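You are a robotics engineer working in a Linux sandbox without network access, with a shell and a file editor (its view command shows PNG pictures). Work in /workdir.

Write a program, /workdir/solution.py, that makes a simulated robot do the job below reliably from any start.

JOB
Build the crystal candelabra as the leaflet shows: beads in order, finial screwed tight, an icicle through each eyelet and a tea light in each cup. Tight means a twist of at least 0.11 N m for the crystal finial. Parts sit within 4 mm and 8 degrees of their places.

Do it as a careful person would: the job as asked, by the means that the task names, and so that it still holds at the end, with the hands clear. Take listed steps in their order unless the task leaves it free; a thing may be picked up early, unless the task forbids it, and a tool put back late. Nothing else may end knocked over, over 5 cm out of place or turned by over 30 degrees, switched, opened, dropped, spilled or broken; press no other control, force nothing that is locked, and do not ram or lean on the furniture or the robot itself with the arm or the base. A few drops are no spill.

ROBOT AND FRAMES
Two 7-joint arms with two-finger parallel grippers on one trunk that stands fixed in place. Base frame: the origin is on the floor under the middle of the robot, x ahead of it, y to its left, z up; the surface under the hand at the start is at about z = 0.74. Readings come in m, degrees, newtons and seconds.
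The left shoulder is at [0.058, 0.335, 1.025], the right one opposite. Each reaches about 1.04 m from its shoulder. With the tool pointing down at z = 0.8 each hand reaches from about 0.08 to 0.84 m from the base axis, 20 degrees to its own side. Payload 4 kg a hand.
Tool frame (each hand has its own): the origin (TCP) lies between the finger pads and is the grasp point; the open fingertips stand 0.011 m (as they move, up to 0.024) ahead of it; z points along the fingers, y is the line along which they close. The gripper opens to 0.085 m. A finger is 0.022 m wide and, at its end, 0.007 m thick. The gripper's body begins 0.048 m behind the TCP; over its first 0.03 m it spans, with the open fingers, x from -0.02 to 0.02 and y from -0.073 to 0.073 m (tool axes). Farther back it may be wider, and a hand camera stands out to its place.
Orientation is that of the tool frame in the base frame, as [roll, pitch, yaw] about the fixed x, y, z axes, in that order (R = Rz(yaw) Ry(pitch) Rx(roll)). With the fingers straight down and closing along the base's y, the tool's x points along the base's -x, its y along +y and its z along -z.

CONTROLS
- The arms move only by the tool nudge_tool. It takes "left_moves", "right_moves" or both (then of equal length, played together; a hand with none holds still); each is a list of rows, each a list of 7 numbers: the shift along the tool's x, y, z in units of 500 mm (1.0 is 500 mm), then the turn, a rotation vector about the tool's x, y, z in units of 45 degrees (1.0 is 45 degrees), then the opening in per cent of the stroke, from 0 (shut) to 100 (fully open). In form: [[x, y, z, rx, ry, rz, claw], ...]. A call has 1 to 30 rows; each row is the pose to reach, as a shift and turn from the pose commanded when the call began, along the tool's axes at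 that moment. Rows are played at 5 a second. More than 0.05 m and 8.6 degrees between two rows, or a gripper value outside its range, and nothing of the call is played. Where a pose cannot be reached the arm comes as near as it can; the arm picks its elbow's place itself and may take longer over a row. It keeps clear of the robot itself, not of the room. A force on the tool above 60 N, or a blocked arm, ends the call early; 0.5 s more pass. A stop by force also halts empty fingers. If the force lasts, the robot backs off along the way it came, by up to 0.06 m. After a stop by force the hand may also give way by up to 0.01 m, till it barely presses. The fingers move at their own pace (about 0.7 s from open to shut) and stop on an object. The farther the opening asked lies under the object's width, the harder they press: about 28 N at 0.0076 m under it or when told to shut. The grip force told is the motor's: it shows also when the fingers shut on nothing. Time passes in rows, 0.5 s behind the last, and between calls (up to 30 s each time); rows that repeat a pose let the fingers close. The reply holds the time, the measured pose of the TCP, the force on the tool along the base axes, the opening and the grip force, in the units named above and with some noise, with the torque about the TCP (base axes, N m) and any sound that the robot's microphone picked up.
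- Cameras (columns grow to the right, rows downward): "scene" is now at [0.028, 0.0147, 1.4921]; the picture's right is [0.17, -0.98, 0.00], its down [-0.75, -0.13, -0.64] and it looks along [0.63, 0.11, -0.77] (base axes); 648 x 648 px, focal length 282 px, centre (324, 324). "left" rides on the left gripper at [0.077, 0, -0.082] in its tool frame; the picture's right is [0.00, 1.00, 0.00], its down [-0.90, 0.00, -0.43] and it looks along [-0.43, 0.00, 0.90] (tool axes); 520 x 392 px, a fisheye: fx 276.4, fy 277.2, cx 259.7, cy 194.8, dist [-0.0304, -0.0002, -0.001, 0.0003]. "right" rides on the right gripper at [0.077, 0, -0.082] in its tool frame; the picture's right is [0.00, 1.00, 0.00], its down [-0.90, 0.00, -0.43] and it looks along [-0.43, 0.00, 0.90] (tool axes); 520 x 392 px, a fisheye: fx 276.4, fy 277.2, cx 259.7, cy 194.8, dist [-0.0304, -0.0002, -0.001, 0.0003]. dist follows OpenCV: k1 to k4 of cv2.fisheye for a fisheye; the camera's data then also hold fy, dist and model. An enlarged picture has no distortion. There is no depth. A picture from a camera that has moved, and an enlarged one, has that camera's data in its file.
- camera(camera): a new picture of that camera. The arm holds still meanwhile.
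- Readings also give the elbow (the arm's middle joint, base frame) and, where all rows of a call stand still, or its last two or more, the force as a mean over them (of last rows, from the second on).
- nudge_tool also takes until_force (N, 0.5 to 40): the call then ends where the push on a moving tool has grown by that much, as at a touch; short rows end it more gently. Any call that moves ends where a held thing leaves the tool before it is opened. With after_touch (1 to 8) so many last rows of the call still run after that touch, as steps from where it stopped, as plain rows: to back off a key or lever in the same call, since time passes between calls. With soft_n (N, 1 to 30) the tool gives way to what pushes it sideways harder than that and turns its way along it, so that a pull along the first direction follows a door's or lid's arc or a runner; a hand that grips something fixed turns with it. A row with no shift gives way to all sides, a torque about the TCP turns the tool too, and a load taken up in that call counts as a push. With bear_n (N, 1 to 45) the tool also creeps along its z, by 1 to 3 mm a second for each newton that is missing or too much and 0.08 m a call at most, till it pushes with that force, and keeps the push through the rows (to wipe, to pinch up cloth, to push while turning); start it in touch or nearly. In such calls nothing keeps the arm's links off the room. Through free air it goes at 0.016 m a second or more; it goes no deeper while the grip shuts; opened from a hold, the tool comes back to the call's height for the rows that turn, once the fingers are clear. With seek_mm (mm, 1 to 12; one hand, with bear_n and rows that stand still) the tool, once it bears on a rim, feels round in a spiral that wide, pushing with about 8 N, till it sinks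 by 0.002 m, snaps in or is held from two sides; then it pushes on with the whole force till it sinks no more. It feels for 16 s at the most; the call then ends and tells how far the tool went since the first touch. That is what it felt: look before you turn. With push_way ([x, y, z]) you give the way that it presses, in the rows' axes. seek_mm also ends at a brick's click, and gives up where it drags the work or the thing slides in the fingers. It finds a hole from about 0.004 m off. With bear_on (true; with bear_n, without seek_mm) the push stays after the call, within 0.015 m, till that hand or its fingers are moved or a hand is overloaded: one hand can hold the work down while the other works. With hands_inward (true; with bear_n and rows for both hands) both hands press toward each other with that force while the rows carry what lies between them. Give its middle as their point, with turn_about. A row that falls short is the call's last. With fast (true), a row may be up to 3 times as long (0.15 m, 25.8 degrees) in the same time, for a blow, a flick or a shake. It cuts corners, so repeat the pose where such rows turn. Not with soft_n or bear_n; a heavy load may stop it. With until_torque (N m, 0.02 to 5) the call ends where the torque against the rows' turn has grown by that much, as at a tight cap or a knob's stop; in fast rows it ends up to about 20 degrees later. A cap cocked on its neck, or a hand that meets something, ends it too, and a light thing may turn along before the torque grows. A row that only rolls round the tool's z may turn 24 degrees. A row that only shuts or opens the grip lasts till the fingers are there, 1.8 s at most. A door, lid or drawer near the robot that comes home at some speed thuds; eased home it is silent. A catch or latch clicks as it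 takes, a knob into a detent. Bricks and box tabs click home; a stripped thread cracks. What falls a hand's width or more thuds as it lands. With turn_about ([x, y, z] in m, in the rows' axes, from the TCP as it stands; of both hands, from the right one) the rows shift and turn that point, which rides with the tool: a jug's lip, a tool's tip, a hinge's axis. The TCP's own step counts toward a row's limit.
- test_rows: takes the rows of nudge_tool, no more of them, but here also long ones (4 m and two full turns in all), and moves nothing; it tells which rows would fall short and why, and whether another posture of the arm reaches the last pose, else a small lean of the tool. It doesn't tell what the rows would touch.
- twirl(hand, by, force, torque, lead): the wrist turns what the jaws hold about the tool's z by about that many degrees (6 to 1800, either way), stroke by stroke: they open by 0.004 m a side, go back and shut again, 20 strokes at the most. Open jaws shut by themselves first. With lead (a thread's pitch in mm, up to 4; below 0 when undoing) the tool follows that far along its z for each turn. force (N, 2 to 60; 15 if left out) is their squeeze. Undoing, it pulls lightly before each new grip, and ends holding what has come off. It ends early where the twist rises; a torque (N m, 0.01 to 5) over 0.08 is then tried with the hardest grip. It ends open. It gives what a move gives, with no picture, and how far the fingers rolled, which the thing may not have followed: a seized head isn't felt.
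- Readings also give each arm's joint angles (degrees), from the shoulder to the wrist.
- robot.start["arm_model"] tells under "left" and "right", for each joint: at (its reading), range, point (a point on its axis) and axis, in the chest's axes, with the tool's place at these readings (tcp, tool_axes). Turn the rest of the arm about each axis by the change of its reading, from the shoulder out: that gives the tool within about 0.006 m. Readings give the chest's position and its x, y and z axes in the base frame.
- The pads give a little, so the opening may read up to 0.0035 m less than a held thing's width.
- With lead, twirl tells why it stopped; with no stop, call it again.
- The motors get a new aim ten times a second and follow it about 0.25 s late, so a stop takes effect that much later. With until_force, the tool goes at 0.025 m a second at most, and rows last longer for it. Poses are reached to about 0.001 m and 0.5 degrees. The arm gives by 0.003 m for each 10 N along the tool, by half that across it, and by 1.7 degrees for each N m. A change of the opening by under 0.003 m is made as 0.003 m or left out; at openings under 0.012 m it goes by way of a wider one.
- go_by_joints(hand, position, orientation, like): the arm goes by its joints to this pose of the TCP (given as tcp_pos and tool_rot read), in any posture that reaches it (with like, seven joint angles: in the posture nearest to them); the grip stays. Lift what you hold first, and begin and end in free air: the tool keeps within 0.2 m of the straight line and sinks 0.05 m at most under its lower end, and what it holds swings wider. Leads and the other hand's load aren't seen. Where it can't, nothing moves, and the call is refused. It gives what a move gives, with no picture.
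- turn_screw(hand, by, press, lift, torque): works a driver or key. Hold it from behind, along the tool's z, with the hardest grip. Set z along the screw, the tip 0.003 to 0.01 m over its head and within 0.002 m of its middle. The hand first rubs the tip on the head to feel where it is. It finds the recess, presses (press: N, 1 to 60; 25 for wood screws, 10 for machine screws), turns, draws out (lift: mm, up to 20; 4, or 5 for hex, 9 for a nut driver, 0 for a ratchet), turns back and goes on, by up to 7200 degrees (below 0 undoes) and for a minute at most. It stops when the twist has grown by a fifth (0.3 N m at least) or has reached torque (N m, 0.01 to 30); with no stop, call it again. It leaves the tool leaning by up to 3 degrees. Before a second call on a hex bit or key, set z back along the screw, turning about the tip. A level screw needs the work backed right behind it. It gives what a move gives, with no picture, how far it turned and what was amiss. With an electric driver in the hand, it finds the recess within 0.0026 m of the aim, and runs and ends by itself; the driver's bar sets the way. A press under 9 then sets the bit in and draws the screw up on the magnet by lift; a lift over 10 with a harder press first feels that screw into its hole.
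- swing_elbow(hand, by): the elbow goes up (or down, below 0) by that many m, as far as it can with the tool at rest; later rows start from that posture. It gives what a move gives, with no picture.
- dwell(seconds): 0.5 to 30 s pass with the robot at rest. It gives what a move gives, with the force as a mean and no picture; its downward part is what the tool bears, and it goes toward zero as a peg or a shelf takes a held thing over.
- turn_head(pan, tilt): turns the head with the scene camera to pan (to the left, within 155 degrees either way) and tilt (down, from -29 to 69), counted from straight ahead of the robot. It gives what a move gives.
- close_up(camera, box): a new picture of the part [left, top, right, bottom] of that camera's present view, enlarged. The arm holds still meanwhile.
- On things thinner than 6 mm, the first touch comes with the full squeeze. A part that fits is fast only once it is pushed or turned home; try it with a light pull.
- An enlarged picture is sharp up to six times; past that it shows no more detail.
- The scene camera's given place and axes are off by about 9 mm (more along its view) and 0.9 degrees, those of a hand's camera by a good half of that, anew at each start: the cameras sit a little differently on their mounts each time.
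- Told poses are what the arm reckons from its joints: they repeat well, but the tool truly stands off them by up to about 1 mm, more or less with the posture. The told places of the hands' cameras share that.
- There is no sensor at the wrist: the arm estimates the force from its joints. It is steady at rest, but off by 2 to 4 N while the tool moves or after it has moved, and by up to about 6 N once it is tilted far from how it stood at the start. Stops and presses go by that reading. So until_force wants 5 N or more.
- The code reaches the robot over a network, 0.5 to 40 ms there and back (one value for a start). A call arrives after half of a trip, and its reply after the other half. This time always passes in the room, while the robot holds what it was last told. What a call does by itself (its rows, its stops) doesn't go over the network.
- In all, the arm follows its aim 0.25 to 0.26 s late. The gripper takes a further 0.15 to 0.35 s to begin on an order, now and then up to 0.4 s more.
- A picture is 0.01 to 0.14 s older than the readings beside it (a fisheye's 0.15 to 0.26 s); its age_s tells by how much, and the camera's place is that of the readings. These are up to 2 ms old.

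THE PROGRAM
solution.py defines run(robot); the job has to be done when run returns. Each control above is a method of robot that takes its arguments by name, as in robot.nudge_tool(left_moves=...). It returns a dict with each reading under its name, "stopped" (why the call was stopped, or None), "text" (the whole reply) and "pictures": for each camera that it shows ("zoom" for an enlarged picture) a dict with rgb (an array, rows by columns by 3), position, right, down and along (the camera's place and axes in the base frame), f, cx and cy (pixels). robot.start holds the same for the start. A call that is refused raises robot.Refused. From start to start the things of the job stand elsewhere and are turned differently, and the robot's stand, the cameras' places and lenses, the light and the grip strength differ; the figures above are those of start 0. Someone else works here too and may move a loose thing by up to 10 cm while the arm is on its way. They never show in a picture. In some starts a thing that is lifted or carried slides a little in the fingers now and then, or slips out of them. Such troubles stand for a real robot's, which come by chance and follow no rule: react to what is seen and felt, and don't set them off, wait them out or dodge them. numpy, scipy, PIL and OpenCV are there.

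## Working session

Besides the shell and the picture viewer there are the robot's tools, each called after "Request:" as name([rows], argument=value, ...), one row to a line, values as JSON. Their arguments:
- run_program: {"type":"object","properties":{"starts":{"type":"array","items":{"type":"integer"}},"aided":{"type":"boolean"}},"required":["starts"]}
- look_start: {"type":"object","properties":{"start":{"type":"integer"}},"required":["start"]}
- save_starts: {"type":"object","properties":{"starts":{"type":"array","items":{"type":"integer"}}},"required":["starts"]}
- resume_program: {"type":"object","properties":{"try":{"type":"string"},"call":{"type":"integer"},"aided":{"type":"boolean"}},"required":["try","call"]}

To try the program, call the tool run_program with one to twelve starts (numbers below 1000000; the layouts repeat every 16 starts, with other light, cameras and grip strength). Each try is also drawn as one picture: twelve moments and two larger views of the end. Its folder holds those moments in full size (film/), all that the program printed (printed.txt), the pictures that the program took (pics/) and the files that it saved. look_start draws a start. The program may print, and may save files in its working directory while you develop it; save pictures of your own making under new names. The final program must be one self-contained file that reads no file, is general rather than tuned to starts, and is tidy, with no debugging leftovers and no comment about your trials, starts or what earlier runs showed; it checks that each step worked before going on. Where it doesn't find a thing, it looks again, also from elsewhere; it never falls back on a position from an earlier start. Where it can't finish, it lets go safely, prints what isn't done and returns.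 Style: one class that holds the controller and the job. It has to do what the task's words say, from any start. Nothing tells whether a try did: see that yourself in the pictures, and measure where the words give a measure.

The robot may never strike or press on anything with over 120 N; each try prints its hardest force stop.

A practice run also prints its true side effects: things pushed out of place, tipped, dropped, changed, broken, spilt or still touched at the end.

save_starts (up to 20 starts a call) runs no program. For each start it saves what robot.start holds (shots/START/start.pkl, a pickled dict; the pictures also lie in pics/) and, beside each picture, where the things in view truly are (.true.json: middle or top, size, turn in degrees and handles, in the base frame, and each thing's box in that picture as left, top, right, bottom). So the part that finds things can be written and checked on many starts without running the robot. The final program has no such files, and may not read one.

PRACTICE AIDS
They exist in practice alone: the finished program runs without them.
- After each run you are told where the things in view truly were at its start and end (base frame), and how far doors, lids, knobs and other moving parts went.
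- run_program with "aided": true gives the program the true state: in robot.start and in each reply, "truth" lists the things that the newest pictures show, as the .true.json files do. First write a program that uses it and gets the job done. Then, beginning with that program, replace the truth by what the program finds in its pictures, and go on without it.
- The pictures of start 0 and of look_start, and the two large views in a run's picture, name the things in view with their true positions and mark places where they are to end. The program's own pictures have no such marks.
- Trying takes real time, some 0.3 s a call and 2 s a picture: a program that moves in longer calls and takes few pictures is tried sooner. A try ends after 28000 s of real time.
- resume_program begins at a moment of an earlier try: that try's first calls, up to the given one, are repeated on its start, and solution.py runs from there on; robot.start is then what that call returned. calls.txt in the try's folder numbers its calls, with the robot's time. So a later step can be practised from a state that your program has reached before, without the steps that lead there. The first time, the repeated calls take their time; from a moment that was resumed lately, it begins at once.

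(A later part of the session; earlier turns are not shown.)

```bash
cd /workdir && cat src/d_arm.py src/b_shapes.py
```

```text
# -------------------------------------------------------------------------- arms

SIDE, OTHER = {"left": 1, "right": -1}, {"left": "right", "right": "left"}
DOWN = np.diag([-1.0, 1.0, -1.0])
CAMERA = pose((0.077, 0, -0.082), about_y(-25.5) @ about_z(90))
STROKE = 0.085
UPPER_ARM, FOREARM, WRIST = 0.4208, 0.3143, 0.3095
CORNERS = np.array(list(product((False, True), repeat=3)))
ELBOW_TO_LEFT = np.radians(8)


def tool_turn(azimuth, lean=0.0):
    """Fingers down with the camera facing this azimuth, then leaned that way."""
    return about_z(azimuth) @ about_y(-lean) @ DOWN


def tilt_and_yaw(R):
    tilt = swing(-UP, R[:, 2])
    return turn_vector(tilt), heading(tilt.T @ R @ DOWN)


def shoulder(hand):
    return np.array([0.06, 0.333 * SIDE[hand], 1.025])


def posture(hand, tools):
    """Stretch, elbow and joint angles of an arm for tool poses, its elbow up."""
    side, z, y = SIDE[hand], tools[..., :3, 2], tools[..., :3, 1]
    line = tools[..., :3, 3] - WRIST * z - shoulder(hand)
    stretch, way = np.linalg.norm(line, axis=-1, keepdims=True), unit(line)
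    length = np.clip(stretch, 0.12, UPPER_ARM + FOREARM - MM)
    along = (UPPER_ARM ** 2 - FOREARM ** 2 + length ** 2) / (2 * length)
    left = unit(np.cross(UP, way))
    out = np.cos(ELBOW_TO_LEFT) * np.cross(way, left) + np.sin(ELBOW_TO_LEFT) * left
    upper = along * way + np.sqrt(UPPER_ARM ** 2 - along ** 2) * out
    fore = unit(length * way - upper)
    hinge2, hinge4, hinge6 = unit(np.cross(UP, upper)), unit(np.cross(upper, fore)), unit(np.cross(fore, z))

    def between(a, b, axis):
        return np.degrees(np.arctan2((np.cross(a, b) * axis).sum(-1), (a * b).sum(-1)))

    joints = [side * between(hinge2, np.array([0, 1, 0]), UP), between(UP, upper, hinge2),
              side * between(hinge2, hinge4, unit(upper)), between(upper, fore, hinge4),
              side * between(hinge4, hinge6, fore), between(fore, z, hinge6), side * between(-hinge6, y, z)]
    return SimpleNamespace(stretch=stretch[..., 0], elbow=shoulder(hand) + upper, joints=joints,
                           ahead=(upper * np.cross(left, UP)).sum(-1))


def ease(hand, tools):
    """How far the arm is from its limits, in degrees or the like; below 0 it is beyond them."""
    arm = posture(hand, tools)
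    return np.min([(0.722 - arm.stretch) * 500, (arm.stretch - 0.26) * 500, (arm.ahead - 0.03) * 200,
                   150 - np.abs(arm.joints[4]), 111 - arm.joints[5], arm.joints[5] - 15], axis=0)


def glide(start, goal, step=0.04, wind=None):
    """Poses along a straight line; wind is the turn about the vertical, else the shortest."""
    (tilt0, yaw0), (tilt1, yaw1) = tilt_and_yaw(start[:3, :3]), tilt_and_yaw(goal[:3, :3])
    wind = wrap(yaw1 - yaw0) if wind is None else wind
    shift = goal[:3, 3] - start[:3, 3]
    sweep = np.hypot(wind, np.degrees(np.linalg.norm(tilt1 - tilt0)))
    count = max(1, int(np.ceil(max(np.linalg.norm(shift) / step, sweep / 7))))
    return [pose(start[:3, 3] + s * shift, turn(tilt0 + s * (tilt1 - tilt0)) @ tool_turn(yaw0 + s * wind))
            for s in np.arange(1, count + 1) / count]


def gap_to(T, boxes, cloud, enough=0.04):
    """The least gap between boxes on the tool and a cloud, up to enough; below 0 if a point is inside."""
    local, gap = cv2.transform(cloud[None], inverse(T)[:3]), enough
    local = local[:, cv2.inRange(local, boxes[:, 0].min(0) - gap, boxes[:, 1].max(0) + gap)[0] > 0]
    for low, high in boxes if local.size else ():
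        near = cv2.inRange(local, low - gap, high + gap)[0] > 0
        if near.any():
            over = np.maximum(low - local[0, near], local[0, near] - high)
            gap = min(gap, (np.linalg.norm(np.maximum(over, 0), axis=1) + np.minimum(over.max(1), 0)).min())
    return gap


def box_corners(boxes):
    return np.where(CORNERS, boxes[:, None, 1], boxes[:, None, 0]).reshape(-1, 3)


def strain(hand, tools, usable):
    """What it costs an arm to work at the usable ones of these poses; infinite where it cannot."""
    lean, roll = np.degrees(np.arccos(np.clip(-tools[..., 2, 2], -1, 1))), np.abs(tools[..., 2, 1])
    usable, cost = usable & (lean < 53) & (roll < 0.42), (lean / 40) ** 2 + 3 * roll
    spare = np.minimum(ease(hand, tools[usable]), 158 - np.abs(posture(hand, tools[usable]).joints[6]))
    cost[usable] += np.where(spare > 1, 2 * np.exp(-np.abs(spare) / 12), np.inf)
    return np.where(usable, cost, np.inf)


def way_out(T, rise):
    """From a grip: the pose straight above it, and the one drawn back along the fingers from there."""
    lifted = shifted(T, UP * rise)
    return lifted, lifted @ pose((0, 0, -0.06))


# ------------------------------------------------------------------------- grips

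# The width between the pads, the band of a part's height that they press on, and how low they may reach.
BANDS = {"foot": (48.5, 0, 7, 1.5), "spacer": (27.6, 1, 9, 1.5), "bead": (32.5, 10.6, 17.4, 6),
         "ball": (42.8, 14.4, 23.6, 10), "crown": (26, 9, 18, 9.7), "finial": (26, 21, 31.5, 16),
         "icicle": (14.4, 49, 59, 49.5), "cup": (45, 22, 35, 20), "light": (37.8, 1, 18, 11.5)}
PITCHES = (0, 12, -12, 24, -24, 36, -36, 45, -45, 60, -60, 75, -75, 90, -90)
GAPE, NARROW, SQUEEZE, RELEASE = 14 * MM, 8 * MM, 5.5 * MM, 9 * MM


def girth(kind):
    return BANDS[kind][0] * MM


@lru_cache(None)
def padded_hand(width):
    """The hand's boxes with a margin all round, but for the tips of the pads."""
    margin = np.full((len(hand_boxes(width)), 3), 2.5 * MM)
    margin[:2], margin[2:4] = (0, 1.5 * MM, 0), 1.5 * MM
    return hand_boxes(width) + np.stack([-margin, margin], axis=1)


@lru_cache(None)
def grips(kind):
    """Tool poses in a part's frame, with their cost and the length of the part's axis that they leave free."""
    width, bottom, top, lowest = np.array(BANDS[kind]) * MM
    tip, boxes, found = fingertip(width), hand_boxes(width), []
    band = np.linspace(bottom, top, 30)[:, None] * UP
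    for pitch, lift, aside in product(PITCHES, (0, -3.5, 3), either_way(10, 2.5)):
        R = about_y(pitch) @ DOWN
        corners = np.array([[-11 * MM, 0, tip], [11 * MM, 0, tip]]) @ R.T
        T = pose([aside * MM - corners[:, 0].mean(), 0, lowest + lift * MM - corners[:, 2].min()], R)
        x, _, z = apply(inverse(T), band).T
        inside = np.clip(np.minimum(11 * MM - np.abs(x), tip - z) / (3 * MM), 0, 1)
        hold = inside.mean() * max(1.0, (top - bottom) / (8 * MM))
        if hold > 0.28 and gap_to(T, boxes[4:], shape(kind).cloud) > 3 * MM:
            enter, leave = cross_box(inverse(T)[:3, 3], R[2], boxes[4:, 0] - 9 * MM, boxes[4:, 1] + 9 * MM)
            cost = 2 * max(0.0, 1 - hold) + abs(inside @ x) / inside.sum() / (15 * MM) + abs(pitch) / 90 + abs(lift) / 20
            found.append(SimpleNamespace(T=T, pitch=pitch, lift=lift, cost=cost,
                                         free=enter[leave > enter].min(initial=1.0)))
    return found


def spins(kind, T, step=15):
    """The poses in which a part is the same as at T."""
    if kind != "crown":
        T = pose(T[:3, 3], about_z(np.degrees(np.arctan2(T[1, 2], T[0, 2]))) @ about_y(angle(T[:3, 2], UP)))
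    return np.array([T @ pose(R=about_z(yaw)) for yaw in range(0, 360, 90 if kind == "crown" else step)])


def upturned(item):
    return item.T @ pose(UP * shape(item.kind).height, about_y(180))


def rise_of(item):
    """How far a part is lifted straight up: an icicle has to leave its rack."""
    return 0.056 if item.kind == "icicle" and tilt_of(item) < 30 else 0.02


def centred(kind, grip):
    """A part's pose in the tool frame once the pads have pushed it into their middle."""
    band = apply(grip, UP * np.mean(BANDS[kind][1:3]) * MM)
    grip = turned(grip, swing(grip[:3, 2], grip[:3, 2] * [1, 0, 1]), band)
    return shifted(grip, -band * [0, 1, 0])


def cheapest(options, costs, extra, limit):
    """The option whose cost and extra cost together are the least under a limit, and that sum."""
    best = None
    for i in np.argsort(costs):
        if costs[i] >= limit - 0.05:
            break
        total = costs[i] + extra(options[i])
        if total < limit:
            best, limit = options[i], total
    return best, limit


class Trouble(Exception):
    """A step did not go as meant; the job looks again and tries anew."""


# ------------------------------------------------------------------------ shapes
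# A piece has edge samples (point, tangent, normals of the two faces, sharpness) and
# a solid that hides what is behind it.  Edges of sharpness 0 show only as an outline,
# those of sharpness 2 also through the thing's own glass.

def lathe(profile, at=(0, 0), step=1.5):
    """A body of revolution; its profile (radius, height, sharp) runs up the outside."""
    profile = np.array(profile, float)
    rz = profile[:, :2]
    sides = np.roll(rz, -1, 0) - rz
    normals = unit(sides[:, ::-1] * [1, -1])

    def spun(pair, phi):
        return np.c_[pair[0] * np.cos(phi), pair[0] * np.sin(phi), np.full(len(phi), pair[1])]

    edges = []
    for i, (radius, _, sharp) in enumerate(profile):
        if radius > 0.8:
            phi = np.linspace(0, 2 * np.pi, max(8, int(2 * np.pi * radius / step)), endpoint=False)
            edges.append(np.c_[spun(rz[i], phi), spun((1, 0), phi + np.pi / 2), spun(normals[i - 1], phi),
                               spun(normals[i], phi), np.full(len(phi), sharp)])
        if normals[i, 0] > 0.05 and radius < 40:
            phi, half = np.linspace(0, 2 * np.pi, 40, endpoint=False), np.pi / 40
            count = max(1, round(np.linalg.norm(sides[i]) / step))
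            for share in (np.arange(count) + 0.5) / count:
                edges.append(np.c_[spun(rz[i] + share * sides[i], phi), spun(unit(sides[i]), phi),
                                   spun(normals[i], phi - half), spun(normals[i], phi + half), 0 * phi])
    edges = np.vstack(edges)
    edges[:, :3] = (edges[:, :3] + [*at, 0]) * MM
    radius, low, high = rz[:, 0].max(), rz[:, 1].min(), rz[:, 1].max()
    section = np.zeros((int((high - low) * 4) + 3, int(radius * 6) + 3), np.uint8)
    cv2.fillPoly(section, [np.round((rz - [0, low]) * 4 + [0, 1]).astype(np.int32)], 1)
    solid = SimpleNamespace(origin=np.array([*at, low]) * MM, section=cv2.erode(section, np.ones((3, 3))) > 0,
                            low=np.array([-radius, -radius, 0]) * MM,
                            high=np.array([radius, radius, high - low]) * MM)
    return edges, solid


def block(x, y, z, sharp=1, step=1.5, hollow=False):
    """A box between the given limits, or with hollow the mouth of a square hole."""
    limits = np.array([x, y, z], float)
    edges = []
    for along in range(3):
        a, b = (along + 1) % 3, (along + 2) % 3
        count = max(2, round(np.ptp(limits[along]) / step))
        for i, j in product((0, 1), repeat=2):
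            if hollow and (along == 2 or (i if a == 2 else j) == 0):
                continue
            rows = np.zeros((count, 13))
            rows[:, along] = limits[along, 0] + np.ptp(limits[along]) * (np.arange(count) + 0.5) / count
            rows[:, [a, b, 3 + along, 6 + a, 9 + b, 12]] = limits[a, i], limits[b, j], 1, 2 * i - 1, 2 * j - 1, sharp
            edges.append(rows)
    edges = np.vstack(edges)
    edges[:, :3] *= MM
    low, high = limits[:, 0] + 0.3, limits[:, 1] - 0.3
    return edges, None if hollow else SimpleNamespace(origin=np.zeros(3), section=None, low=low * MM, high=high * MM)


def square(half, z, **options):
    return block((-half, half), (-half, half), z, **options)


def around(radius, first):
    return [radius * about_z(first + 90 * i)[:2, 0] for i in range(4)]


def mirrored(lower, height):
    return lower + [(radius, height - z, sharp) for radius, z, sharp in lower[::-1]]


SOCKETS, EYELETS = around(77.5, 0), around(77.5, 45)
PROFILES = {
    "foot": [(6.2, 0, 1), (25, 0, 1), (25, 7, 1), (11, 26, 1), (7.2, 26, 1), (6.2, 25, 1)],
    "spacer": mirrored([(6.2, 1, 1), (7.2, 0, 1), (13, 0, 1), (14, 1, 1)], 10),
    "bead": mirrored([(6.2, 0.8, 1), (7, 0, 0), (9.5, 0, 0), (14.5, 4.5, 0), (16.5, 10.6, 0)], 28),
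    "ball": mirrored([(6.2, 0.8, 0), (7, 0, 1), (11.5, 0, 0), (18.5, 5.7, 0), (21.3, 14.4, 0)], 38),
    "finial": [(0, 12, 0), (3.2, 12, 0), (3.2, 1, 1), (4.2, 0, 1), (11, 0, 1), (11, 14, 1), (8.7, 14, 0),
               (13.5, 21, 0), (13.6, 31.5, 0), (0.8, 51.5, 0), (0, 51.5, 0)],
    "icicle": [(0, 0, 0), (0.6, 0, 0), (1.2, 10, 0), (3.2, 48, 0), (6.4, 48, 0), (7.2, 49, 0), (7.2, 59, 0),
               (4, 63, 0), (0, 63, 0)],
    "cup": [(0, 0, 0), (3.7, 0, 0), (5, 2, 0), (5, 13, 0), (9, 13, 1), (9, 19, 2), (22.5, 22, 0), (22.5, 25, 2),
            (22.5, 35, 2), (21, 35, 0), (20, 34, 1), (20, 25, 0), (0, 25, 0)],
    "light": [(0, 0, 0), (18.2, 0, 1), (18.9, 0.8, 0), (18.9, 17.8, 1), (17.2, 18, 1), (2, 18, 0), (2, 21, 0),
              (4, 26, 0), (2.5, 33, 0), (0.4, 39, 0), (0, 39, 0)],
    "socket": [(5.3, 0, 0), (9.7, 0, 1), (9.7, 15, 1), (6.6, 15, 1), (5.3, 13.7, 1)],
    "eyelet": [(4.2, 0, 0), (8.2, 0, 1), (8.2, 8, 1), (5.3, 8, 1), (4.2, 6.9, 1)],
    "hoop": [(77.5 + 3.2 * np.sin(a), 4 - 3.2 * np.cos(a), 0) for a in np.arange(12) * np.pi / 6],
    "stud": [(0, 169, 0), (2.75, 169, 0), (2.9, 181.5, 0), (1.8, 183, 1), (0, 183, 0)],
}


BLOCKS = {"mat": ((-160, 160), (-380, 380), (-8, 0)), "leaflet": ((0, 6), (-210, 210), (0, 310)),
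          "icicle rack": ((-84, 84), (-25, 25), (0, 56)), "cup rack": ((-22, 22), (-135, 135), (0, 20))}


def pieces_of(kind):
    if kind in BLOCKS:
        return [block(*BLOCKS[kind], step=4)]
    if kind == "base":
        return [square(58, (0, 12.5), step=3), square(4, (12.5, 166)),
                lathe(PROFILES["stud"], step=0.7)]
    if kind == "crown":
        return ([square(13, (0, 18)), square(5.3, (17, 18), hollow=True), square(4.3, (16, 17), hollow=True),
                 block((-68, 68), (-4.5, 4.5), (0, 8), step=3), block((-4.5, 4.5), (-68, 68), (0, 8), step=3),
                 lathe(PROFILES["hoop"], step=3)]
                + [lathe(PROFILES["socket"], at) for at in SOCKETS]
                + [lathe(PROFILES["eyelet"], at) for at in EYELETS])
    return [lathe(PROFILES[kind])]


def box_surface(low, high, step):
    axes = [np.linspace(a, b, int((b - a) / step) + 2) for a, b in zip(low, high)]
    points = np.stack(np.meshgrid(*axes), axis=-1).reshape(-1, 3)
    return points[((points == low) | (points == high)).any(1)]


@lru_cache(None)
def shape(kind):
    pieces = pieces_of(kind)
    edges, solids = np.vstack([edges for edges, _ in pieces]), [solid for _, solid in pieces if solid]
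    faces = [box_surface(solid.low, solid.high, max(5 * MM, (solid.high - solid.low).max() / 36))
             for solid in solids if solid.section is None]
    points = np.vstack([edges[:, :3], *faces])
    centre = (points.min(0) + points.max(0)) / 2
    cloud = points[np.unique(np.round(points / (3 * MM)), axis=0, return_index=True)[1]]
    return SimpleNamespace(edges=edges, solids=solids, cloud=cloud, centre=centre,
                           radius=np.linalg.norm(points - centre, axis=1).max(), height=points[:, 2].max(),
                           width=np.hypot(points[:, 0], points[:, 1]).max())


def thing(kind, T):
    return SimpleNamespace(kind=kind, T=T)


def middle(item):
    return apply(item.T, shape(item.kind).centre)


def without(things, item):
    return [other for other in things if other is not item]


def among(item, things):
    return any(other is item for other in things)


def cloud_of(things):
    return np.vstack([np.zeros((1, 3)), *(apply(item.T, shape(item.kind).cloud) for item in things)])


def tilt_of(item):
    return angle(item.T[:3, 2], UP)


def stood_up(item):
    """A nearly upright thing set quite upright about its middle."""
    return thing(item.kind, turned(item.T, swing(item.T[:3, 2], UP), middle(item)))


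def fingertip(width):
    """How far the fingertips stand ahead of the TCP at this opening."""
    return 24.3 * MM - 57 * MM + np.sqrt((57 * MM) ** 2 - (width / 2 - 5.5 * MM) ** 2)


@lru_cache(None)
def hand_boxes(width):
    """The hand as boxes (low and high corner) in the tool frame; the first two are the pads."""
    w, tip = width / 2 / MM, fingertip(width) / MM
    finger = [((-11, w, tip - 38), (11, w + 7, tip)),
              ((-8, w, tip - 42), (8, w + 14, tip - 6)),
              ((-16, w, tip - 56), (16, w + 32, tip - 39)),
              ((-20, min(w, 20), -94), (20, max(w + 32, 58), tip - 50)),
              ((-20, 0, -94), (20, 74, tip - 78))]
    boxes = []
    for (x0, y0, z0), (x1, y1, z1) in finger:
        boxes += [((x0, y0, z0), (x1, y1, z1)), ((x0, -y1, z0), (x1, -y0, z1))]
    boxes += [((-20, -44, -102), (20, 44, -48)), ((-38, -38, -330), (38, 38, -100)),
              ((-58, -19, -123), (-30, 19, -83)), ((63, -15, -117), (100, 15, -80)),
              ((30, -8, -130), (70, 8, -102)), ((30, -54, -172), (82, 54, -138))]
    return np.array(boxes, float) * MM
```

```bash
cd /workdir && cat src/a_geometry.py src/c_vision.py
```

```text
"""Builds the crystal candelabra of the leaflet with two arms and their cameras.

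Things are found by fitting their shapes to the edges in pictures.  Each is gripped
in a way that leaves room both where it lies and where it goes, is measured again in
the hand, is lowered under a force limit and is looked at once more in its place.
Poses are 4 x 4 matrices in the base frame; shapes are written in millimetres.
"""
from collections import Counter
from contextlib import suppress
from functools import lru_cache
from itertools import combinations, islice, product
from types import SimpleNamespace

import cv2
import numpy as np
from scipy.optimize import least_squares
from scipy.spatial import cKDTree
from scipy.spatial.transform import Rotation

MM = 0.001
TABLE_TOP, MAT_TOP = 0.740, 0.748
MAT = np.array([0.16, 0.38])
UP = np.array([0.0, 0.0, 1.0])


# ---------------------------------------------------------------------- geometry

def unit(v):
    v = np.asarray(v, float)
    return v / np.maximum(np.linalg.norm(v, axis=-1, keepdims=True), 1e-12)


def turn(vector):
    return cv2.Rodrigues(np.asarray(vector, float))[0]


def turn_vector(R):
    return Rotation.from_matrix(R).as_rotvec()


def about_y(degrees):
    return turn([0, np.radians(degrees), 0])


def about_z(degrees):
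    return turn([0, 0, np.radians(degrees)])


def angle(a, b):
    return np.degrees(np.arccos(np.clip(unit(a) @ unit(b), -1, 1)))


def swing(a, b):
    """The shortest rotation that takes direction a to direction b."""
    axis = np.cross(a, b)
    if np.linalg.norm(axis) < 1e-9:
        axis = np.cross(a, [0.6, 0.8, 0.0])
    return turn(unit(axis) * np.radians(angle(a, b)))


def pose(position=(0, 0, 0), R=np.eye(3)):
    T = np.eye(4)
    T[:3, :3], T[:3, 3] = R, position
    return T


def inverse(T):
    return np.linalg.inv(T)


def apply(T, points):
    return np.asarray(points) @ T[:3, :3].T + T[:3, 3]


def shifted(T, by):
    return pose(T[:3, 3] + by, T[:3, :3])


def turned(T, R, centre):
    return pose(centre + R @ (T[:3, 3] - centre), R @ T[:3, :3])


def heading(T):
    return np.degrees(np.arctan2(T[1, 0], T[0, 0]))


def squared(T, like):
    """A pose of a four-sided thing, turned by quarters about its axis to be nearest to another."""
    return T @ pose(R=about_z(90 * round(heading(inverse(T) @ like) / 90)))


def wrap(degrees, period=360):
    return (degrees + period / 2) % period - period / 2


def either_way(limit, step):
    return sorted(np.arange(-limit, limit + step / 2, step), key=abs)


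def cross_box(origins, directions, low, high):
    """Where rays enter and leave a box."""
    directions = np.where(np.abs(directions) < 1e-9, 1e-9, directions)
    a, b = (low - origins) / directions, (high - origins) / directions
    near, far = np.minimum(a, b).T, np.maximum(a, b).T
    return np.maximum(np.maximum(near[0], near[1]), near[2]), np.minimum(np.minimum(far[0], far[1]), far[2])


# ------------------------------------------------------------------------ vision
# A view is an undistorted picture with its camera's pose and the hands that were in it.

def project(view, points):
    lens = np.array([[view.f, 0, view.centre[0]], [0, view.f, view.centre[1]], [0, 0, 1]]) @ inverse(view.T)[:3]
    points = np.asarray(points)
    if not points.size:
        return points[..., :2]
    scaled = cv2.transform(points.reshape(1, -1, 3), lens).reshape(points.shape)
    return scaled[..., :2] / np.maximum(scaled[..., 2:], 1e-6)


def sample(view, points, blur=0):
    """The colours at which points are seen; blur is a step in a pyramid of blurs."""
    if blur not in view.blurred:
        view.blurred[blur] = cv2.GaussianBlur(view.rgb, (0, 0), 0.8 * 1.5 ** blur)[::1 + blur // 2, ::1 + blur // 2].copy()
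    pixels = (project(view, points) / (1 + blur // 2)).astype(np.float32)
    colours = cv2.remap(view.blurred[blur], pixels, None, cv2.INTER_LINEAR, borderMode=cv2.BORDER_REPLICATE)
    return colours.astype(np.float32)


def in_picture(view, points, margin=3):
    pixels = project(view, points)
    return ((pixels > margin) & (pixels < np.array(view.rgb.shape[1::-1]) - margin)).all(-1)


def behind_things(points, eye, things):
    hidden = np.zeros(len(points), bool)
    length = np.linalg.norm(eye - points, axis=1)
    rays = (eye - points) / length[:, None]
    for item in things:
        form = shape(item.kind)
        if not (np.linalg.norm(np.cross(middle(item) - points, rays), axis=1) < form.radius).any():
            continue
        starts, ways = apply(inverse(item.T), points), rays @ item.T[:3, :3]
        for solid in form.solids:
            enter, leave = cross_box(starts - solid.origin, ways, solid.low, solid.high)
            enter = np.maximum(enter, 0.5 * MM)
            hit = np.flatnonzero((leave > enter) & (enter < length) & ~hidden)
            if solid.section is not None and len(hit):
                steps = np.linspace(0, 1, int((leave - enter)[hit].max() / (1.2 * MM)) + 2)
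                reach = enter[hit, None] + (leave - enter)[hit, None] * steps
                p = (starts[hit, None] - solid.origin + ways[hit, None] * reach[..., None]) * (4 / MM)
                rows, columns = (p[..., 2] + 1.5).astype(int), (np.hypot(p[..., 0], p[..., 1]) + 0.5).astype(int)
                hit = hit[solid.section[rows, columns].any(1)]
            hidden[hit] = True
    return hidden


def behind_hands(points, eye, hands, margin=1.2 * MM):
    hidden = np.zeros(len(points), bool)
    for T, width in hands:
        starts, end = apply(inverse(T), points), apply(inverse(T), eye)
        boxes = hand_boxes(width)
        enter, leave = cross_box(starts, end - starts, boxes[:, 0].min(0) - margin, boxes[:, 1].max(0) + margin)
        if not ((leave > np.maximum(enter, 0)) & (enter < 1)).any():
            continue
        for low, high in boxes:
            if np.linalg.norm(end - np.clip(end, low, high)) > 12 * MM:
                enter, leave = cross_box(starts, end - starts, low - margin, high + margin)
                hidden |= (leave > np.maximum(enter, 0)) & (enter < 1)
    return hidden


def outline(item, eye):
    """Points on the edges that a thing shows to an eye, and the direction across each."""
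    edges = shape(item.kind).edges
    toward = apply(inverse(item.T), eye) - edges[:, :3]
    first, second = (edges[:, 6:9] * toward).sum(1) > 0, (edges[:, 9:12] * toward).sum(1) > 0
    edges = edges[(first != second) | (first + edges[:, 12] > 1)]
    points = apply(item.T, edges[:, :3])
    across = np.cross(edges[:, 3:6] @ item.T[:3, :3].T, unit(eye - points))
    keep = (np.linalg.norm(across, axis=1) > 0.35) & (~behind_things(points, eye, [item]) | (edges[:, 12] > 1))
    return points[keep], unit(across[keep])


def seen_outline(item, view, others=(), near=None):
    eye = view.T[:3, 3]
    points, across = outline(item, eye)
    keep = in_picture(view, points)
    if near is not None:
        keep &= np.linalg.norm(points - near[0], axis=1) < near[1]
    points, across = points[keep], across[keep]
    keep = ~behind_hands(points, eye, view.hands) & ~behind_things(points, eye, [*others, *view.held])
    return points[keep], across[keep]


def find_edges(view, points, across, slack):
    """How far across each point the picture's edge lies, and how clear it is (0 to 1)."""
    rays = points - view.T[:3, 3]
    pixel = np.linalg.norm(rays, axis=1).mean() / view.f
    step = max(slack / 4, 0.7 * pixel)
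    count = int(np.ceil(2.2 * slack / step)) + 2
    offsets = np.arange(-count, count + 1) * step
    blur = int(np.clip(np.log(0.7 * step / pixel / 0.8) / np.log(1.5), 0, 6))
    along = np.cross(across, unit(rays)) * max(0.5 * MM, 1.5 * step)
    line = points[:, None] + across[:, None] * offsets[:, None]
    strips = np.stack([np.sqrt(sample(view, line + k * along[:, None], blur) + 8) for k in (-1, 0, 1)])
    mean = strips.mean(0)
    slope = np.linalg.norm(mean[:, 2:] - mean[:, :-2], axis=2)
    strength = np.maximum(slope - 0.25 * np.linalg.norm(strips[2] - strips[0], axis=2)[:, 1:-1], 0)
    left, centre, right = slope[:, :-2], slope[:, 1:-1], slope[:, 2:]
    clear = strength[:, 1:-1] ** 2 / (strength[:, 1:-1] ** 2 + 0.45 ** 2) * ((centre >= left) & (centre > right))
    place = offsets[2:-2] + step * np.clip((right - left) / (2 * (2 * centre - left - right) + 1e-6), -0.5, 0.5)
    best = np.argmax(clear * np.exp(-0.5 * (place / slack) ** 2), axis=1)
    rows = np.arange(len(points))
    return place[rows, best], clear[rows, best]


def leeway(shift, degrees, R=np.eye(3)):
    """The stiffness of a guess that may be off by so much along and about the axes R."""
    axes = np.kron(np.eye(2), R)
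    return axes @ np.diag(np.r_[np.ones(3) / shift, np.ones(3) / np.radians(degrees)] ** 2) @ axes.T


FREE, UPRIGHT = leeway(10 * MM, 20), leeway([10 * MM, 10 * MM, MM], [0.001, 0.001, 20])


def fit(item, views, others=(), slack=2 * MM, finest=0.4 * MM, stiffness=FREE, near=None):
    """Moves a thing onto the edges in the views; its score is the share of them that is found."""
    result = thing(item.kind, item.T.copy())
    moved = np.zeros(6)
    rounds = max(1, int(np.ceil(np.log(slack / finest) / np.log(1.35))))
    for width in [slack, *np.geomspace(slack, finest, rounds + 1), finest]:
        centre, rows, misses, weights = middle(result), [], [], []
        for view in views:
            points, across = seen_outline(result, view, others, near)
            if len(points) > 5:
                miss, clear = find_edges(view, points, across, width)
                rows.append(np.c_[across, np.cross(points - centre, across)])
                misses.append(miss)
                weights.append(clear)
        if not rows:
            result.score, result.support = 0.0, 0.0
            return result
        rows, misses, weights = np.vstack(rows), np.concatenate(misses), np.concatenate(weights)
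        change = np.zeros(6)
        for _ in range(4):
            agree = weights * np.exp(-0.5 * ((misses - rows @ change) / width) ** 2)
            weighted = rows.T * agree / (2 * width) ** 2
            change = np.linalg.solve(weighted @ rows + stiffness, weighted @ misses - stiffness @ moved)
        moved += change
        result.T = shifted(turned(result.T, turn(change[3:]), centre), change[:3])
    result.score, result.support = agree.mean(), agree.sum()
    return result


def fisheye_rays(picture, pixels):
    flat = (pixels + 0.5 - [picture["cx"], picture["cy"]]) / [picture["f"], picture["fy"]]
    bent = theta = np.linalg.norm(flat, axis=1)
    for _ in range(6):
        theta = bent / np.polyval([*picture["dist"][::-1], 1], theta ** 2)
    return np.c_[unit(flat) * np.sin(theta)[:, None], np.cos(theta)]


def fisheye_pixels(picture, local):
    theta = np.arctan2(np.linalg.norm(local[..., :2], axis=-1), local[..., 2])
    bent = theta * np.polyval([*picture["dist"][::-1], 1], theta ** 2)
    return unit(local[..., :2]) * bent[..., None] * [picture["f"], picture["fy"]] + [picture["cx"], picture["cy"]]


def told_pose(picture):
    axes = np.c_[picture["right"], picture["down"], picture["along"]]
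    return pose(picture["position"], Rotation.from_matrix(axes).as_matrix())


def mounting_error(pictures):
    """The pose of a hand camera in its told frame that makes rays to the same spots meet, and those spots."""
    sift, matcher = cv2.SIFT_create(1500, contrastThreshold=0.02), cv2.BFMatcher()
    told = np.array([told_pose(picture) for picture in pictures])
    rays, marks, pairs = [], [], []
    for picture in pictures:
        grey = cv2.resize(cv2.cvtColor(picture["rgb"], cv2.COLOR_RGB2GRAY), None, fx=2, fy=2,
                          interpolation=cv2.INTER_CUBIC)
        spots, described = sift.detectAndCompute(grey, None)
        small = [i for i, spot in enumerate(spots) if spot.size < 24]
        rays.append(fisheye_rays(picture, np.array([spots[i].pt for i in small]) / 2 - 0.375))
        marks.append(described[small])
    for i, j in combinations(range(len(pictures)), 2):
        if np.linalg.norm(told[i, :3, 3] - told[j, :3, 3]) > 0.03:
            pairs += [(i, j, *rays[i][a.queryIdx], *rays[j][a.trainIdx])
                      for a, b in matcher.knnMatch(marks[i], marks[j], k=2) if a.distance < 0.75 * b.distance]

    def meeting(error, pairs):
        cameras = told @ pose(error[:3], turn(error[3:]))
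        one, two = cameras[pairs[:, 0].astype(int)], cameras[pairs[:, 1].astype(int)]
        a = np.einsum("nij,nj->ni", one[:, :3, :3], pairs[:, 2:5])
        b = np.einsum("nij,nj->ni", two[:, :3, :3], pairs[:, 5:8])
        between, normal = two[:, :3, 3] - one[:, :3, 3], np.cross(a, b)
        ta, tb = np.cross(between, a), np.cross(between, b)
        miss = (between * normal).sum(1) / np.sqrt((ta ** 2).sum(1) + (tb ** 2).sum(1))
        depth = np.minimum((ta * normal).sum(1), (tb * normal).sum(1)) / ((normal ** 2).sum(1) + 1e-12)
        reach = (tb * normal).sum(1) / ((normal ** 2).sum(1) + 1e-12)
        return miss, depth, one[:, :3, 3] + reach[:, None] * a, np.linalg.norm(normal, axis=1)

    pairs, error = np.array(pairs), np.zeros(6)
    miss, depth, _, _ = meeting(error, pairs)
    pairs = pairs[(np.abs(miss) < 0.06) & (depth > 0.18) & (depth < 2)]
    for spread in (0.01, 0.003, 0.001):
        error = least_squares(lambda e: meeting(e, pairs)[0] / spread, error, loss="cauchy", x_scale=0.01).x
    miss, _, spots, parallax = meeting(error, pairs)
    return pose(error[:3], turn(error[3:])), spots[(np.abs(miss) < 0.002) & (parallax > 0.15)]


def top_view(view, frame, xs, ys, blur=0):
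    """The picture laid onto the x-y plane of a frame, and where it holds anything."""
    grid = (frame[:3, 3] + xs[:, None] * frame[:3, 0] + ys[:, None, None] * frame[:3, 1]).astype(np.float32)
    coarse = grid[2::5, 2::5]
    free = ~behind_hands(coarse.reshape(-1, 3), view.T[:3, 3], view.hands, 3 * MM).reshape(coarse.shape[:2])
    free = cv2.resize((free & in_picture(view, coarse, 6)).astype(np.uint8), grid.shape[1::-1])
    return sample(view, grid, blur), free > 0


def warmth(rgb):
    """Near 0 for grey and white, about 0.25 for wood, below 0 for teal."""
    return (rgb[..., 0] - rgb[..., 2]) / (rgb[..., 0] + rgb[..., 2] + 10)



def mat_in(view):
    """The pose of the dark rectangle that has wood all round it, or None."""
    step, best = 4 * MM, (0.0, None)
    xs, ys = np.arange(0.1, 1.1, step), np.arange(-0.9, 0.9, step)
    inner = np.round(2 * MAT[::-1] / step).astype(int)
    template = np.pad(np.pad(np.zeros(inner - 14), 7, constant_values=-1), 7, constant_values=1).astype(np.float32)
    template[template < 0] *= (template > 0).sum() / (template < 0).sum()
    for yaw in np.arange(-30, 30.1, 1.0):
        frame = pose(UP * MAT_TOP, about_z(yaw))
        rgb = sample(view, apply(frame, np.stack([*np.meshgrid(xs, ys), np.zeros((len(ys), len(xs)))], axis=-1)))
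        contrast = cv2.matchTemplate(warmth(rgb), template, cv2.TM_CCORR) / (template > 0).sum()
        _, score, _, corner = cv2.minMaxLoc(contrast)
        if score > best[0]:
            centre = np.array([xs[0], ys[0]]) + step * (corner + (np.array(template.shape[::-1]) - 1) / 2)
            best = (score, frame @ pose([*centre, 0]))
    return best[1] if best[0] > 0.07 else None
```

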